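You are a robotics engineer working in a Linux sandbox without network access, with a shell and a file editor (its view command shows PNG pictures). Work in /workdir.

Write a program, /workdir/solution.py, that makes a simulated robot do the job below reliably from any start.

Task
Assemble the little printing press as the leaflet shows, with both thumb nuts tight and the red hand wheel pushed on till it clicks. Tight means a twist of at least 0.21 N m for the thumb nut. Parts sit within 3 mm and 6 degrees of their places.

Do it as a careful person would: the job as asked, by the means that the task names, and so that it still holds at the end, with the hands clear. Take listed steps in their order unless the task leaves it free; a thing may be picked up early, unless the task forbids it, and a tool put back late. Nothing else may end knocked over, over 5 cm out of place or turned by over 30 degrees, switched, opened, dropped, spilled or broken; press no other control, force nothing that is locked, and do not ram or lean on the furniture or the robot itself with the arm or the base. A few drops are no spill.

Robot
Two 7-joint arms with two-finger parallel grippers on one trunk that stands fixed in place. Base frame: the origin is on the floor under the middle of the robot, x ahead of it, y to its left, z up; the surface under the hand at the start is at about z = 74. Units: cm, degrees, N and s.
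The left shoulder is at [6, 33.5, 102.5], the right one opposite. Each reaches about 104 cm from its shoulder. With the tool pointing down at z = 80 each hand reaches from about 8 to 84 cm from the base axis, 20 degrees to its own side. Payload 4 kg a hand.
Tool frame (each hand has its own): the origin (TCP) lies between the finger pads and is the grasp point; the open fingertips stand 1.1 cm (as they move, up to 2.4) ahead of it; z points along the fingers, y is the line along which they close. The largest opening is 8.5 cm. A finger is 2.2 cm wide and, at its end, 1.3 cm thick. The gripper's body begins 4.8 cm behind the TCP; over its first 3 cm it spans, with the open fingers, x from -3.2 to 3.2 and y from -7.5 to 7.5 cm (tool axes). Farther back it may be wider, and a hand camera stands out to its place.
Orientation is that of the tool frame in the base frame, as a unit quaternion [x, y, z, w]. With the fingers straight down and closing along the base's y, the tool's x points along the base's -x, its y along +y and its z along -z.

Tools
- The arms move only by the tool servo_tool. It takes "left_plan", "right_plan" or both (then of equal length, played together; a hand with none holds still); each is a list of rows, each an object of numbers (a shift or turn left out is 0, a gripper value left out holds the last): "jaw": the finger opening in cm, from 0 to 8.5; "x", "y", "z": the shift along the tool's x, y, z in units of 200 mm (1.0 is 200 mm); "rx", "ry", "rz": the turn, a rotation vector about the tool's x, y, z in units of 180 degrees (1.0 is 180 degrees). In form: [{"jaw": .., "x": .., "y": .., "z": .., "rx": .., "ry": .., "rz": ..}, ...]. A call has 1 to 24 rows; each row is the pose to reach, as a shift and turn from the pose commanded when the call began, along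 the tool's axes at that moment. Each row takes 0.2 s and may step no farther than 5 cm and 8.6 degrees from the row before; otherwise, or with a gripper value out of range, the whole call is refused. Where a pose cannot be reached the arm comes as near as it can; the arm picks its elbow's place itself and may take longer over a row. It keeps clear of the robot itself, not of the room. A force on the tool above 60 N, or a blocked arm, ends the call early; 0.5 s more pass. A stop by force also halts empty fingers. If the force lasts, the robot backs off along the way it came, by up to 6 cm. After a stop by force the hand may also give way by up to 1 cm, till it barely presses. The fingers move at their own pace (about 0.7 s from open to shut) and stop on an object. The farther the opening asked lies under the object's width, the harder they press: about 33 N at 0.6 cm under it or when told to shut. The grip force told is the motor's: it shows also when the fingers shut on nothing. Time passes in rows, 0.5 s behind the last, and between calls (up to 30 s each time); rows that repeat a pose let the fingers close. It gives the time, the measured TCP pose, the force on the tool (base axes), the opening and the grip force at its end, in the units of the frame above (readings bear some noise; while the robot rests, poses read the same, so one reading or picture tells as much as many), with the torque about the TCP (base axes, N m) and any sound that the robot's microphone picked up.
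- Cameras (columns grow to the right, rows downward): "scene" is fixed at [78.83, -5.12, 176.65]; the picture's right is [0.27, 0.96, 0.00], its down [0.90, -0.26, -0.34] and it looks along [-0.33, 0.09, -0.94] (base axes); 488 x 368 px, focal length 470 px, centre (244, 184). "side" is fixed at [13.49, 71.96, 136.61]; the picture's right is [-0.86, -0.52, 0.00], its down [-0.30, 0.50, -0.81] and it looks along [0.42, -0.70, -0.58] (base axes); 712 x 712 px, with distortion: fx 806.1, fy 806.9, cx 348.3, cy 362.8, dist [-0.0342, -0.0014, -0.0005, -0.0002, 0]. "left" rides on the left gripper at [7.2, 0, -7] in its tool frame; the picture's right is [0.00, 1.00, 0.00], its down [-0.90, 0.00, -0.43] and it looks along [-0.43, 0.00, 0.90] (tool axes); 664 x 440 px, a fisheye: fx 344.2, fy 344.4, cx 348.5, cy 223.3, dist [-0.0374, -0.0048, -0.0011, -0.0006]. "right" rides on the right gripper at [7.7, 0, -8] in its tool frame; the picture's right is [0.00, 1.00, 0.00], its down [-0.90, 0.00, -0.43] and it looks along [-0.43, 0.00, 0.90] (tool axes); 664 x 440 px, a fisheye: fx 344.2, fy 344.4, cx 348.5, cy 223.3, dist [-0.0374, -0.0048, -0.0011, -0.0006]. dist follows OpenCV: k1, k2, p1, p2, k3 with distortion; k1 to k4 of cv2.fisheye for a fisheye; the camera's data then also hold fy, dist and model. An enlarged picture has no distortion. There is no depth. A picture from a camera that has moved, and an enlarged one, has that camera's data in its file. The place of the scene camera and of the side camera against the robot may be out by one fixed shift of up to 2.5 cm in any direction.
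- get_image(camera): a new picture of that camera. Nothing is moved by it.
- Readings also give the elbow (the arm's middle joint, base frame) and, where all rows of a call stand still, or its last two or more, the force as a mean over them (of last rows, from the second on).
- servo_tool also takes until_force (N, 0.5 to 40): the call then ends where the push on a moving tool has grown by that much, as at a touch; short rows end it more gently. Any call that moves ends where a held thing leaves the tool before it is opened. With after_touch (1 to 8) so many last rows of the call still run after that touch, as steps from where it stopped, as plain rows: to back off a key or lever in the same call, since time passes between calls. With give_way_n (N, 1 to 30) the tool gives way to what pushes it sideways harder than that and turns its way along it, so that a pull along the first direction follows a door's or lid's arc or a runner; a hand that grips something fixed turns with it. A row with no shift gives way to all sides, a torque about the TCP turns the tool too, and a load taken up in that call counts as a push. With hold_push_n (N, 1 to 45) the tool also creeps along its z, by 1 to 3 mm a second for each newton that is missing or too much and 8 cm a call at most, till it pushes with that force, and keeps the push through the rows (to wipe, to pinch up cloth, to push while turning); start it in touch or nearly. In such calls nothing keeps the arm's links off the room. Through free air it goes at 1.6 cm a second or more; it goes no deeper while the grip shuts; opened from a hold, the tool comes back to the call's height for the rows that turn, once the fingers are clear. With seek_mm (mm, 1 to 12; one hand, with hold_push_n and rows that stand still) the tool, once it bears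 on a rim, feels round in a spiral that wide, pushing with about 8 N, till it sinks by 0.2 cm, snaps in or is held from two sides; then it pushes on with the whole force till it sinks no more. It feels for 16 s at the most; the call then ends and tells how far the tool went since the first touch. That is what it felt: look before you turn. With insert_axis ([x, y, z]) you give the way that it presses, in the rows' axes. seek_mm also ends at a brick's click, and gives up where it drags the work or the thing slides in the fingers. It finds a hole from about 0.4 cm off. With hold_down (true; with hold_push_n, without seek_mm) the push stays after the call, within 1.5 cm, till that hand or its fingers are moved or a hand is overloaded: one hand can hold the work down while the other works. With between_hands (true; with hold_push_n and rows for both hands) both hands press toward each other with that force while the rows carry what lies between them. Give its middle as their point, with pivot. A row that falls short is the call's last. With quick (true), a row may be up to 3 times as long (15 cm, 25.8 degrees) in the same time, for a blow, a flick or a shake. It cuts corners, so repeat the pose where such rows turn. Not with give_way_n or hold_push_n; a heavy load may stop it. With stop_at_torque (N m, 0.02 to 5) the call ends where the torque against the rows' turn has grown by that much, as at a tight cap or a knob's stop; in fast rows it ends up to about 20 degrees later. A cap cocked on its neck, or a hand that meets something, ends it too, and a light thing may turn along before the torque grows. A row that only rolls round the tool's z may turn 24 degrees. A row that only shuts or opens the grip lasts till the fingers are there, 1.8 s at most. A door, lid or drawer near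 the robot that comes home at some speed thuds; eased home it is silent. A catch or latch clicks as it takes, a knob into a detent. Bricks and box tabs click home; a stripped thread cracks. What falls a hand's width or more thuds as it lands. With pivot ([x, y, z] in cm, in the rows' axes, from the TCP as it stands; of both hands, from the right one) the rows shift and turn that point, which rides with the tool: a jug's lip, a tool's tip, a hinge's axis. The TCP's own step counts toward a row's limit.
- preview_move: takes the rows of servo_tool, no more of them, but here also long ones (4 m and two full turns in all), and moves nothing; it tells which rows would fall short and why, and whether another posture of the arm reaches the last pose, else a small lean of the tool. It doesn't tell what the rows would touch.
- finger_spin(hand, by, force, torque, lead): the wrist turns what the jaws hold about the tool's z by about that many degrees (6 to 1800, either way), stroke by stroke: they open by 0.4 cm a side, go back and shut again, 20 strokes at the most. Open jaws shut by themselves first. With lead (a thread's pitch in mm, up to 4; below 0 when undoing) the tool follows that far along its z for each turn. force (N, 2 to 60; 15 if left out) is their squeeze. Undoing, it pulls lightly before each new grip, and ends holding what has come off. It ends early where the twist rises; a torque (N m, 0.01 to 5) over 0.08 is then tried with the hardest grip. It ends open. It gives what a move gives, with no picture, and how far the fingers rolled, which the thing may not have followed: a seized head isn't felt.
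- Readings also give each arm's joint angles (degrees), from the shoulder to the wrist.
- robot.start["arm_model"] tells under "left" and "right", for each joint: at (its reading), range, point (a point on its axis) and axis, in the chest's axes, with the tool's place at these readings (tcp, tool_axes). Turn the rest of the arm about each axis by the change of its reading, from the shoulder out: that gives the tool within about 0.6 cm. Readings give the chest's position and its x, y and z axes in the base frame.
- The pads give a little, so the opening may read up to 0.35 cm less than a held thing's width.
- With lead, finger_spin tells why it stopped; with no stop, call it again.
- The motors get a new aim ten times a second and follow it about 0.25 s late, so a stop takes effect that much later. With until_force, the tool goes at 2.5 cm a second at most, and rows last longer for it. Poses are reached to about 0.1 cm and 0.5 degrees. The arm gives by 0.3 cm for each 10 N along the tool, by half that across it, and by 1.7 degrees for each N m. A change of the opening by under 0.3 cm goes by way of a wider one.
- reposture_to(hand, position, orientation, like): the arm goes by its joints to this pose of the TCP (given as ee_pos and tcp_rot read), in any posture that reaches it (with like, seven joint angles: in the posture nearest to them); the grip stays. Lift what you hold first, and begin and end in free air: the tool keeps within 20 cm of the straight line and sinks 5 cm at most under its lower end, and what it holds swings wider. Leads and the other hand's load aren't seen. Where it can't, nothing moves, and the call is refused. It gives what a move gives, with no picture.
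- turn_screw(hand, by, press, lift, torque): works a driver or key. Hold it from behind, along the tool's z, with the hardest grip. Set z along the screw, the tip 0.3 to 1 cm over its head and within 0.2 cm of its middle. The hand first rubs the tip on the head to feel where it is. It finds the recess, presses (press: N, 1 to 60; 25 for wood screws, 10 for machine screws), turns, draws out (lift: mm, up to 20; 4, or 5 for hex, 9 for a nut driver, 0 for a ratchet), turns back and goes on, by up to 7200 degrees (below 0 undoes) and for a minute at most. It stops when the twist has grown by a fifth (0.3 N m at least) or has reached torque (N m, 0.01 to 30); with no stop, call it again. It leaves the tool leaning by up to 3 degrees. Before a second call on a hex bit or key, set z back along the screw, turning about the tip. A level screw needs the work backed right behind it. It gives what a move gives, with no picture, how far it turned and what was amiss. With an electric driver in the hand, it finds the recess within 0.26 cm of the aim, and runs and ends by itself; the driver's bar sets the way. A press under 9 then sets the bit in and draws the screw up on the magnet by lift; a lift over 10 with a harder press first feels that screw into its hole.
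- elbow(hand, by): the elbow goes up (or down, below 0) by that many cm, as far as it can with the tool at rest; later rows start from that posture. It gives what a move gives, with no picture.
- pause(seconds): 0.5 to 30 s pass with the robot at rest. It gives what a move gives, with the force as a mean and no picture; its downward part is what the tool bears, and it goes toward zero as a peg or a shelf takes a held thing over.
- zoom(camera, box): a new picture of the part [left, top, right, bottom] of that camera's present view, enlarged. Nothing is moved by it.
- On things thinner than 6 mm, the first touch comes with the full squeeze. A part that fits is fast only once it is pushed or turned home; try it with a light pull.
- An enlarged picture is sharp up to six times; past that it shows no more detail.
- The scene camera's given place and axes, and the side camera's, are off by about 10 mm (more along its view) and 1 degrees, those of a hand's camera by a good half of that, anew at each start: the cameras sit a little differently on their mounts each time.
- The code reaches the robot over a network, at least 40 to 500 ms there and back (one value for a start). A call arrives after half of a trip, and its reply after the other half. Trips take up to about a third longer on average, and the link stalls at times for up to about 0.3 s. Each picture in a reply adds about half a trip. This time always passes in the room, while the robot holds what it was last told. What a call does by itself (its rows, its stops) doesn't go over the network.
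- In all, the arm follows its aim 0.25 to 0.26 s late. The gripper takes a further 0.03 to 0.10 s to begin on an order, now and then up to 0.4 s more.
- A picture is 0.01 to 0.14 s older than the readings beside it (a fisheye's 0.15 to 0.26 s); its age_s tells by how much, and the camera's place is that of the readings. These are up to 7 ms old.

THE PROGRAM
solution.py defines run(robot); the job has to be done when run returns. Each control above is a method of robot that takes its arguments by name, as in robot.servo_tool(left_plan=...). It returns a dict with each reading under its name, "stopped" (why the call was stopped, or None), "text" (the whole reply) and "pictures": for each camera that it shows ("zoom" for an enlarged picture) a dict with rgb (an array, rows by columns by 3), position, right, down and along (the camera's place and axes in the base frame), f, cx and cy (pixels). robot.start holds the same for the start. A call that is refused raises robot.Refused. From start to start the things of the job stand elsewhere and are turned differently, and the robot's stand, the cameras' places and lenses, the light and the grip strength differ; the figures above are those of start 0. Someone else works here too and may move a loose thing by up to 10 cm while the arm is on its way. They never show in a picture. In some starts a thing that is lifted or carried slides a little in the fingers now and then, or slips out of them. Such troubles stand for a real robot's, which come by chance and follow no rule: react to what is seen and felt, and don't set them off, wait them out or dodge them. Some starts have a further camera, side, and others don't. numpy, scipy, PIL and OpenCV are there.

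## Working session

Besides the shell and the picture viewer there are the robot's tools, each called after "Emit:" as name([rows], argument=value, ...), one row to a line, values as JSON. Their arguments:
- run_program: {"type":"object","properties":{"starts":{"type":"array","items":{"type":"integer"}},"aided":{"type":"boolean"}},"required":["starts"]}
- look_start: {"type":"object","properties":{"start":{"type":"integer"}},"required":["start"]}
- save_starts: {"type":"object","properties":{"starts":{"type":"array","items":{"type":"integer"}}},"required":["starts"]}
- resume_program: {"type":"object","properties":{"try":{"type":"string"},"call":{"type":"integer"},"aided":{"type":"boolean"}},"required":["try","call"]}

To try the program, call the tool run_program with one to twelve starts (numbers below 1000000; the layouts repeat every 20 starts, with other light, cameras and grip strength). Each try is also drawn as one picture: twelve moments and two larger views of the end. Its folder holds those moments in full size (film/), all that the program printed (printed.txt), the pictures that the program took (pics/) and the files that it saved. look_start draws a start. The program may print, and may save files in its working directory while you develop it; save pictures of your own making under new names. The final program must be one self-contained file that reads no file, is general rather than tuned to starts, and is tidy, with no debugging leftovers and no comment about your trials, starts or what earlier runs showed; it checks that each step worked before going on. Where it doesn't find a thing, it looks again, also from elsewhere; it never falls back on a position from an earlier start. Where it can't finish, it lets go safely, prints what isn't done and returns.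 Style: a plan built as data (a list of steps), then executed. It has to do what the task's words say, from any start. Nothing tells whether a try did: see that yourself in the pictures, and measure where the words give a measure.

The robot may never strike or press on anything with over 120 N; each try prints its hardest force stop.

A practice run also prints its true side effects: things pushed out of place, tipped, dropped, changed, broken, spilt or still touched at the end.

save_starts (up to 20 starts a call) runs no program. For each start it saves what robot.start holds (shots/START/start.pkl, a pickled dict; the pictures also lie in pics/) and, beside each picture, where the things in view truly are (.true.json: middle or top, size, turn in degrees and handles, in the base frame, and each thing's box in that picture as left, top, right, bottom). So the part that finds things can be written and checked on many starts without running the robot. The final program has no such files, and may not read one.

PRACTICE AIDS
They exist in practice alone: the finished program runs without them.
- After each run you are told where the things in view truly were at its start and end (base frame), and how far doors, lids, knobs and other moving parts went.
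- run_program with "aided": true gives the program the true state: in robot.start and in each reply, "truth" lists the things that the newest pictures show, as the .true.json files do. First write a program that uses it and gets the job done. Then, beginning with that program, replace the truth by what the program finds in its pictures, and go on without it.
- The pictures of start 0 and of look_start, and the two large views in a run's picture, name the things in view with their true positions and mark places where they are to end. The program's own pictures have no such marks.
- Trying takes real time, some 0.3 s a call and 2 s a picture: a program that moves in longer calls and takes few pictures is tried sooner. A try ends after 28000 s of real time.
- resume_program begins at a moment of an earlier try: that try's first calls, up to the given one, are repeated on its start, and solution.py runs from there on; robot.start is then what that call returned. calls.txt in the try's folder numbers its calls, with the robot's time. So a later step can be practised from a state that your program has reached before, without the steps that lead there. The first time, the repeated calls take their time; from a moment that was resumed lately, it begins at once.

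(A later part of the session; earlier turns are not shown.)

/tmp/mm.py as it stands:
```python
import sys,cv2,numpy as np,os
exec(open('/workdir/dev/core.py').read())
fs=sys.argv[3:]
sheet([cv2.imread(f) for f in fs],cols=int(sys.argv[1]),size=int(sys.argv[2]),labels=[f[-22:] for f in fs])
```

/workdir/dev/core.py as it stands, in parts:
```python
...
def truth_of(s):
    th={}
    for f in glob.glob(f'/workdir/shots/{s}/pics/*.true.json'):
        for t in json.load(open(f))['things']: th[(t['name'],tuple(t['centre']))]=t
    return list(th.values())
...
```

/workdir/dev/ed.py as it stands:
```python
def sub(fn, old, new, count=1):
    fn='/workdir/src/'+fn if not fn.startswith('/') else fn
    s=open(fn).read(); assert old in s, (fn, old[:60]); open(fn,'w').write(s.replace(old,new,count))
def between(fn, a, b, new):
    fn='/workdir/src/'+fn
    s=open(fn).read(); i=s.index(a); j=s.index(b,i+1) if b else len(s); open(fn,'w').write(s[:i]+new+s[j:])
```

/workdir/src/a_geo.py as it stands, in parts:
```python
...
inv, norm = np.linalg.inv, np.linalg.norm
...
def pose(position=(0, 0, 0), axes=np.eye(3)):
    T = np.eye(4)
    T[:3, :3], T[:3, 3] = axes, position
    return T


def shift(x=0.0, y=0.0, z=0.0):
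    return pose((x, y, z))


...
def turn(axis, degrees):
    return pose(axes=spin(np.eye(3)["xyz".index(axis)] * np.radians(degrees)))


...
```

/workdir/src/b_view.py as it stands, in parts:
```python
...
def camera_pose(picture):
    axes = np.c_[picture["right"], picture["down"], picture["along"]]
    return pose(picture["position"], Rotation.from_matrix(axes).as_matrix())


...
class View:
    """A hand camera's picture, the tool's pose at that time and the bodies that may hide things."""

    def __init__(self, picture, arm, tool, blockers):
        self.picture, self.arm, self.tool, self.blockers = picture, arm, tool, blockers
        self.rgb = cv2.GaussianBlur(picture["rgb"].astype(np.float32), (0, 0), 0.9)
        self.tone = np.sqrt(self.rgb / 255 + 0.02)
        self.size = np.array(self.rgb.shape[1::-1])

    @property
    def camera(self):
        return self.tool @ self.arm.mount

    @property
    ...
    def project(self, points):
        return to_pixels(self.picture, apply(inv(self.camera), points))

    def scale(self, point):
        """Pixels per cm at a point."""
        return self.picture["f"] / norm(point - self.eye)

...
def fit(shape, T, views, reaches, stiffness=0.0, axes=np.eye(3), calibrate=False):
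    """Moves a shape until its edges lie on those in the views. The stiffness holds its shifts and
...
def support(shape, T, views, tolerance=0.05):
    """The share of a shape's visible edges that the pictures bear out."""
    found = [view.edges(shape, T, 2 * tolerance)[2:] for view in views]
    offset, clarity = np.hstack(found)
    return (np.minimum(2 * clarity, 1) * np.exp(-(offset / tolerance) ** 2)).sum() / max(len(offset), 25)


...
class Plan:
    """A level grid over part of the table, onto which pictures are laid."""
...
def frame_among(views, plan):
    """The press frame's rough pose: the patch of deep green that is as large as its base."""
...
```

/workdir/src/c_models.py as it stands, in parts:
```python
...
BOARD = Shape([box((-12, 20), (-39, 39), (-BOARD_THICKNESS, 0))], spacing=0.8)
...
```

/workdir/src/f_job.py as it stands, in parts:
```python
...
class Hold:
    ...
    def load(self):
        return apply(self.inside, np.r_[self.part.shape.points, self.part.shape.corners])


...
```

View /tmp/m.png

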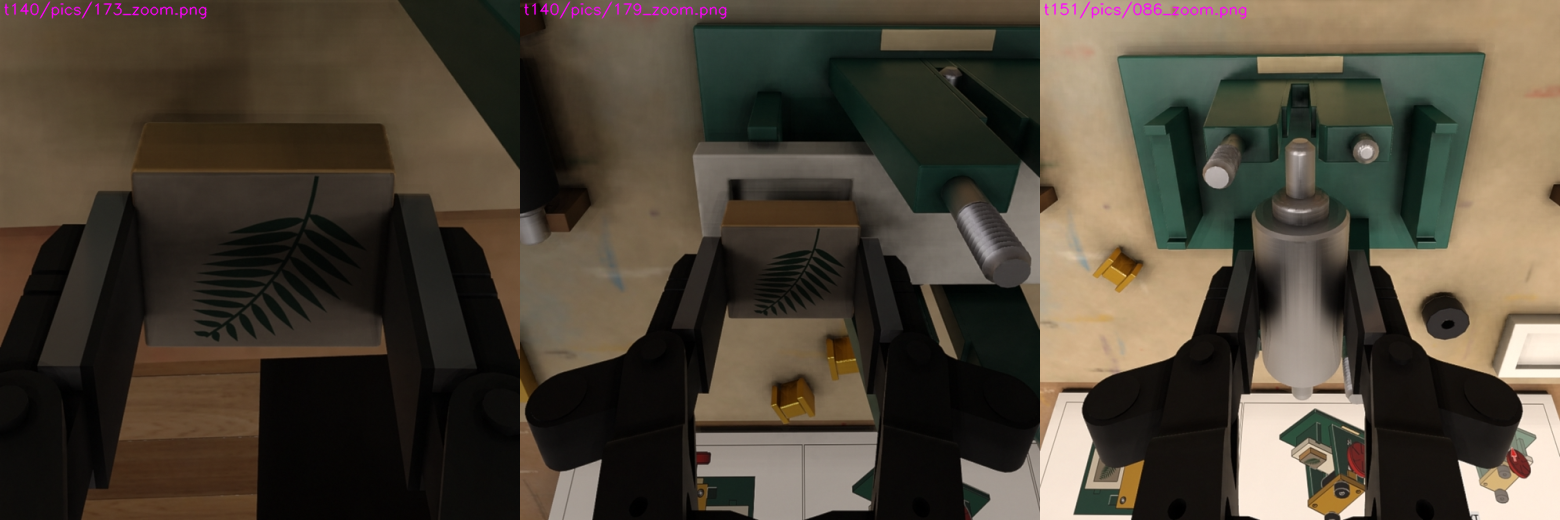

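```bash
cd /workdir; for s in 145 149 146 143; do grep -E '^#.*(spun|twists|STEP screw)' runs/012_start$s/notes.txt | sed -e 's/the twist at the wrist rose to the torque asked for/TORQUE/' | cut -c1-175; done; python /tmp/mm.py 3 520 runs/012_start140/pics/190_zoom.png
```

```text
#346 612s STEP screw the far thumb nut tight
#383 747s spun [54.4 2.02 89.05] 1030 [0.5 0 -0.2] [50.2 48.2 30.7 66.4 -23.8 71 -150.4] None None
#384 807s spun [54.34 1.97 88.85] 730 [0.1 -0.3 -0.8] [51.5 48.5 33.1 67.1 -25.5 70.8 -159.4] None None
#385 858s spun [54.33 1.94 88.72] 424 [0.5 -0.3 -0.1] [31.9 46.5 -7.7 66.1 5.7 67.3 -8] TORQUE None
#402 875s twists [0.2 0.1 0.17 0.14 0.14 0.09 0.06 0.05 0.03 -0.02 -0.04 0.03 0.31 0.26 0.35] 2.8 []
#409 886s STEP screw the near thumb nut tight
#451 1009s spun [46.01 -2 89.03] 810 [0.7 -0.5 -0.9] [12.9 50.4 -55.6 80.5 42.1 71.1 168.3] None None
#452 1081s spun [45.99 -1.97 88.83] 900 [0.2 0 -0.6] [12.6 50.5 -56.1 81.2 42.8 70.7 168.2] None None
#453 1133s spun [46.01 -1.98 88.69] 489 [0.1 0 0.3] [23.7 42.6 -31.3 80.8 23.1 63.4 77.2] TORQUE None
#471 1152s twists [0.17 0.17 0.15 0.09 0.2 0.15 0.16 0.05 0.1 0.05 0.11 0 -0.03 -0.01 0.02 0.28] 2.79 []
#473 1164s spun [46.05 -1.93 88.68] 1 [-0.2 -0.2 0.2] [23.2 42.7 -32.3 81.1 24.3 63.4 80.9] TORQUE None
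#491 1182s twists [0.21 0.13 0.21 0.19 0.15 0.11 0.13 0.1 0.1 0.05 0.01 0.01 -0.08 -0.01 0.17 0.4] 2.79 []
#493 1195s spun [46.09 -1.88 88.69] 0 [0.2 -0.3 -0.7] [22.7 42.9 -33 81 24.6 63.5 82.7] TORQUE None
#511 1213s twists [0.27 0.2 0.16 0.16 0.17 0.12 0.08 0.08 0.05 0.06 0.04 0.03 -0.05 0.06 0.25 0.38] 2.81 []
#513 1242s spun [46.03 -2 88.82] 151 [0.1 0.9 -0.1] [35.3 39.1 -10.5 81.1 8.2 61 6.8] TORQUE None
#531 1261s twists [0.24 0.18 0.22 0.18 0.2 0.16 0.08 0.1 0.02 0.02 0 -0.02 -0.02 0.04 0.29 0.49] 2.83 []
#343 629s STEP screw the far thumb nut tight
#380 764s spun [49.4 7.03 88.96] 1030 [0.6 0.2 0] [57.8 48.1 31.4 67.1 -23.5 71.4 -157.5] None None
#381 823s spun [49.38 7 88.73] 730 [-0.1 -0.1 0.1] [58.8 48.4 33.6 67.8 -25.4 71.2 -166.2] None None
#382 875s spun [49.39 7.06 88.67] 412 [-0.3 -1.2 0.7] [40.2 46.2 -5.8 66.5 5.4 67.9 -19.6] TORQUE None
#400 895s twists [0.16 0.26 0.23 0.15 0.13 0.11 0.15 0.05 0.11 0.06 0.02 0.02 -0.02 -0.05 0.18 0.23] 2.75 []
#402 907s spun [49.33 7.02 88.66] 0 [0.1 0.1 0.2] [40.5 45.9 -5 67.1 4.5 67.4 -22.5] TORQUE None
#420 926s twists [0.25 0.19 0.19 0.05 0.22 0.15 0.11 0.07 0.12 0.04 -0.05 0.06 -0.11 -0.09 0.18 0.34] 2.8 []
#422 939s spun [49.27 6.99 88.68] 0 [0.9 0.3 0.1] [40.7 45.7 -4.5 67.4 4.1 67.1 -24] TORQUE None
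#440 958s twists [0.23 0.2 0.22 0.15 0.17 0.12 0.12 0.05 0.12 0.01 0.03 0.02 -0.09 0.04 0.21 0.33] 2.8 []
#442 1017s spun [49.26 6.98 88.75] 351 [0.9 0.6 0] [40.9 46 -3.8 66.7 3.2 67.9 -27.4] TORQUE None
#460 1037s twists [0.23 0.18 0.2 0.23 0.13 0.16 0.13 -0.03 0 -0.01 0.02 -0.09 0 0.22 0.38 0.33] 2.8 []
#467 1048s STEP screw the near thumb nut tight
#504 1181s spun [40.97 2.99 88.94] 970 [-0.7 0.3 -0.6] [4.3 45.9 -62.9 96.4 44.9 65.9 171.4] None None
#505 1240s spun [40.95 3.05 88.77] 720 [0.5 0.2 -1.2] [3 47 -64.6 96.8 45.9 66 171.4] None None
#506 1295s spun [41 3.08 88.77] 515 [1.1 0.3 -0.3] [9.5 38.7 -48.5 97.6 33.2 57.5 113.4] TORQUE None
#524 1316s twists [0.2 0.19 0.2 0.17 0.2 0.18 0.06 0.17 0.12 0.09 0.1 0.05 -0.01 -0.05 0.08 0.27] 2.77 []
#526 1342s spun [40.93 3.2 88.76] 91 [0.6 0.3 0.7] [22.2 32.1 -26.1 98.4 16.2 52 42.6] TORQUE None
#544 1362s twists [0.27 0.25 0.2 0.19 0.19 0.1 0.17 0.12 0.06 0.05 -0.09 -0.02 -0.07 0.05 0.31 0.39] 2.81 []
#398 715s STEP screw the far thumb nut tight
#438 860s spun [44.44 1.98 88.91] 1030 [-0.4 0.3 0.6] [62.3 39.8 35.1 85.5 -25.2 62.9 -151.6] None None
#439 932s spun [44.42 2 88.69] 930 [-0.1 -0.4 0.1] [70.2 43.3 49.1 86.7 -34.5 65.4 -175.4] None None
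#440 970s spun [44.38 1.97 88.64] 232 [0.5 -0.5 -0.8] [42.6 36.6 0.7 85.4 -0.7 57.6 -27.7] TORQUE None
#458 991s twists [0.18 0.3 0.27 0.27 0.14 0.26 0.1 0.1 0.09 -0.01 0.13 0 0.02 -0.03 -0.02 0.15] 2.75 []
#460 1004s spun [44.36 1.99 88.59] 1 [-0.6 0.3 -0.1] [43.2 36.5 1.5 85.6 -0.9 57.5 -31.4] TORQUE None
#466 1012s twists [0.39 0.22 0.19 0.29] 2.99 []
#473 1022s STEP screw the near thumb nut tight
#512 1156s spun [35.99 -1.98 89.04] 830 [-0.1 0.4 -0.4] [12.3 46.9 -64.7 96.3 46 67 171.3] None None
#513 1216s spun [36 -1.94 88.73] 720 [-0.3 0.2 -0.7] [11.1 48.2 -66.3 96.5 46.9 67.1 171] None None
#514 1283s spun [36 -1.94 88.63] 644 [-0.5 0 0.3] [23.5 35.8 -38.7 97.4 25.3 54.9 75.4] TORQUE None
#518 1289s twists [0.31 0.29] 2.97 []
#384 714s STEP screw the far thumb nut tight
#417 841s spun [49.41 7.01 88.96] 800 [-0.4 0.4 -0.1] [58.2 47.6 32.2 68.4 -24.3 70.2 -166.8] None None
#418 912s spun [49.41 6.93 88.81] 900 [0.1 0.5 -0.3] [58 47.9 32.9 68.4 -25.9 70.7 -165.8] None None
#419 964s spun [49.48 6.88 88.78] 476 [0.9 -0.9 0.2] [45.5 44.9 6.8 68.7 -5.9 65.8 -68.1] TORQUE None
#432 981s twists [0.21 0.22 0.2 0.12 0.1 0.06 0 0.01 0.21 0.35 0.41] 2.74 []
#439 994s STEP screw the near thumb nut tight
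#484 1158s spun [41.04 2.94 89.01] 1030 [-0.9 0.8 -0.2] [6.4 44.8 -59.4 94.9 42.1 66.2 143.4] None None
#485 1230s spun [40.99 2.98 88.75] 930 [-0.2 -0.1 -0.6] [4.3 47 -64.1 96.2 46.4 67.2 169.4] None None
#486 1268s spun [40.99 2.97 88.7] 232 [-0.6 0.5 -0.7] [27.8 31.7 -19.8 97.3 14.1 52.9 23.6] TORQUE None
#492 1275s twists [0.23 0.45 0.24 0.52] 3.01 []
```

View /workdir/runs/012_start140/pics/190_zoom.png

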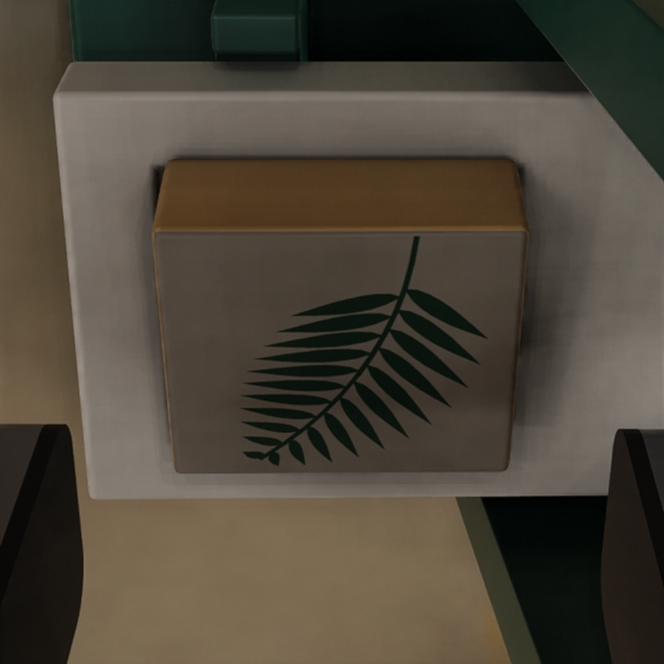

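```bash
cd /workdir; rm -rf /tmp/src_v2; cp -r src /tmp/src_v2; cat > /tmp/e1.py <<'E'
exec(open('/workdir/dev/ed.py').read())
sub('b_view.py','''    """A hand camera's picture, the tool's pose at that time and the bodies that may hide things."""
''','''    """A picture, the pose of the arm's tool (or of the fixed camera) and the bodies that may hide things."""
''')
sub('b_view.py','''        return self.tool @ self.arm.mount
''','''        return self.tool @ self.arm.mount if self.arm else self.tool
''')
E
python /tmp/e1.py; cat > /tmp/t_scene.py <<'E'
exec(open('/workdir/dev/core.py').read())
for s in range(20):
    st=pickle.load(open(f'/workdir/shots/{s}/start.pkl','rb')); pic=st['pictures']['scene']
    th=json.load(open(f'/workdir/shots/{s}/pics/000_scene.true.json'))['things']
    F=next(t for t in truth_of(s) if 'frame' in t['name']); board=shift(*F['centre'][:2],74.6)@turn('z',(F['yaw']+180)%180-90)
    v=View(pic,None,camera_pose(pic),[])
    T=frame_among([v],Plan(board[:3,3],(16,20),0.4))
    out=[]
    if T is None: print(s,'no frame'); continue
    def err(T):
        w=View(pic,None,board@inv(T)@camera_pose(pic),[])
        e=[norm(w.project(np.array(t['centre'],float))-(np.array(t['box'][:2])+t['box'][2:])/2+0.5)/w.scale(np.array(t['centre'])) for t in th if any(k in t['name'] for k in('nut','bearing','fern','plate'))]
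        return round(max(e),1) if e else None
    T0=pose(T[:3,3],board[:3,:3])
    T1=fit(BOARD,T0,[v],(3,2,1.5,1,0.6),(0,0,0,1e6,1e6,0))
    print(s,err(board),err(T0),err(T1),round(support(BOARD,T1,[v],0.3),2),(T1-board)[:3,3].round(1))
E
python /tmp/t_scene.py
```

```text
0 4.6 1.8 0.5 0.79 [ 2.7  0.8 -2.9]
1 2.9 1.7 0.9 0.8 [-1.2 -1.  -2. ]
2 2.6 0.7 0.3 0.85 [-1.9  0.1 -1.9]
3 4.7 1.6 0.3 0.83 [-2.1  2.2 -4.3]
4 3.4 1.1 0.3 0.91 [ 2.5 -1.1  0.8]
5 1.4 1.1 0.2 0.86 [-0.2  0.4 -1.5]
6 2.1 0.7 0.2 0.91 [-0.8  1.3 -0.2]
7 2.0 1.3 0.6 0.89 [ 1.1 -0.7 -3.6]
8 3.5 1.7 0.5 0.85 [ 2.2  1.6 -3.4]
9 2.6 2.1 2.1 0.87 [ 0.1 -1.3  0.2]
10 3.3 1.2 0.3 0.87 [ 0.  -1.8 -3.3]
11 2.6 1.1 0.3 0.92 [-1.3  0.8 -2.7]
12 no frame
13 3.7 0.6 0.3 0.74 [-1.8 -3.1 -3.2]
14 1.2 1.0 0.3 0.84 [-0.3 -0.6 -2.8]
15 1.8 1.0 0.2 0.86 [ 0.8  0.5 -2.5]
16 3.7 1.2 0.4 0.88 [ 0.5  2.8 -2.6]
17 1.9 1.1 0.3 0.85 [-0.6  0.3 -1.4]
18 0.6 0.6 0.3 0.92 [-0.1 -0.5 -0.3]
19 2.3 1.0 0.4 0.94 [-0.1  1.8 -1.8]
```

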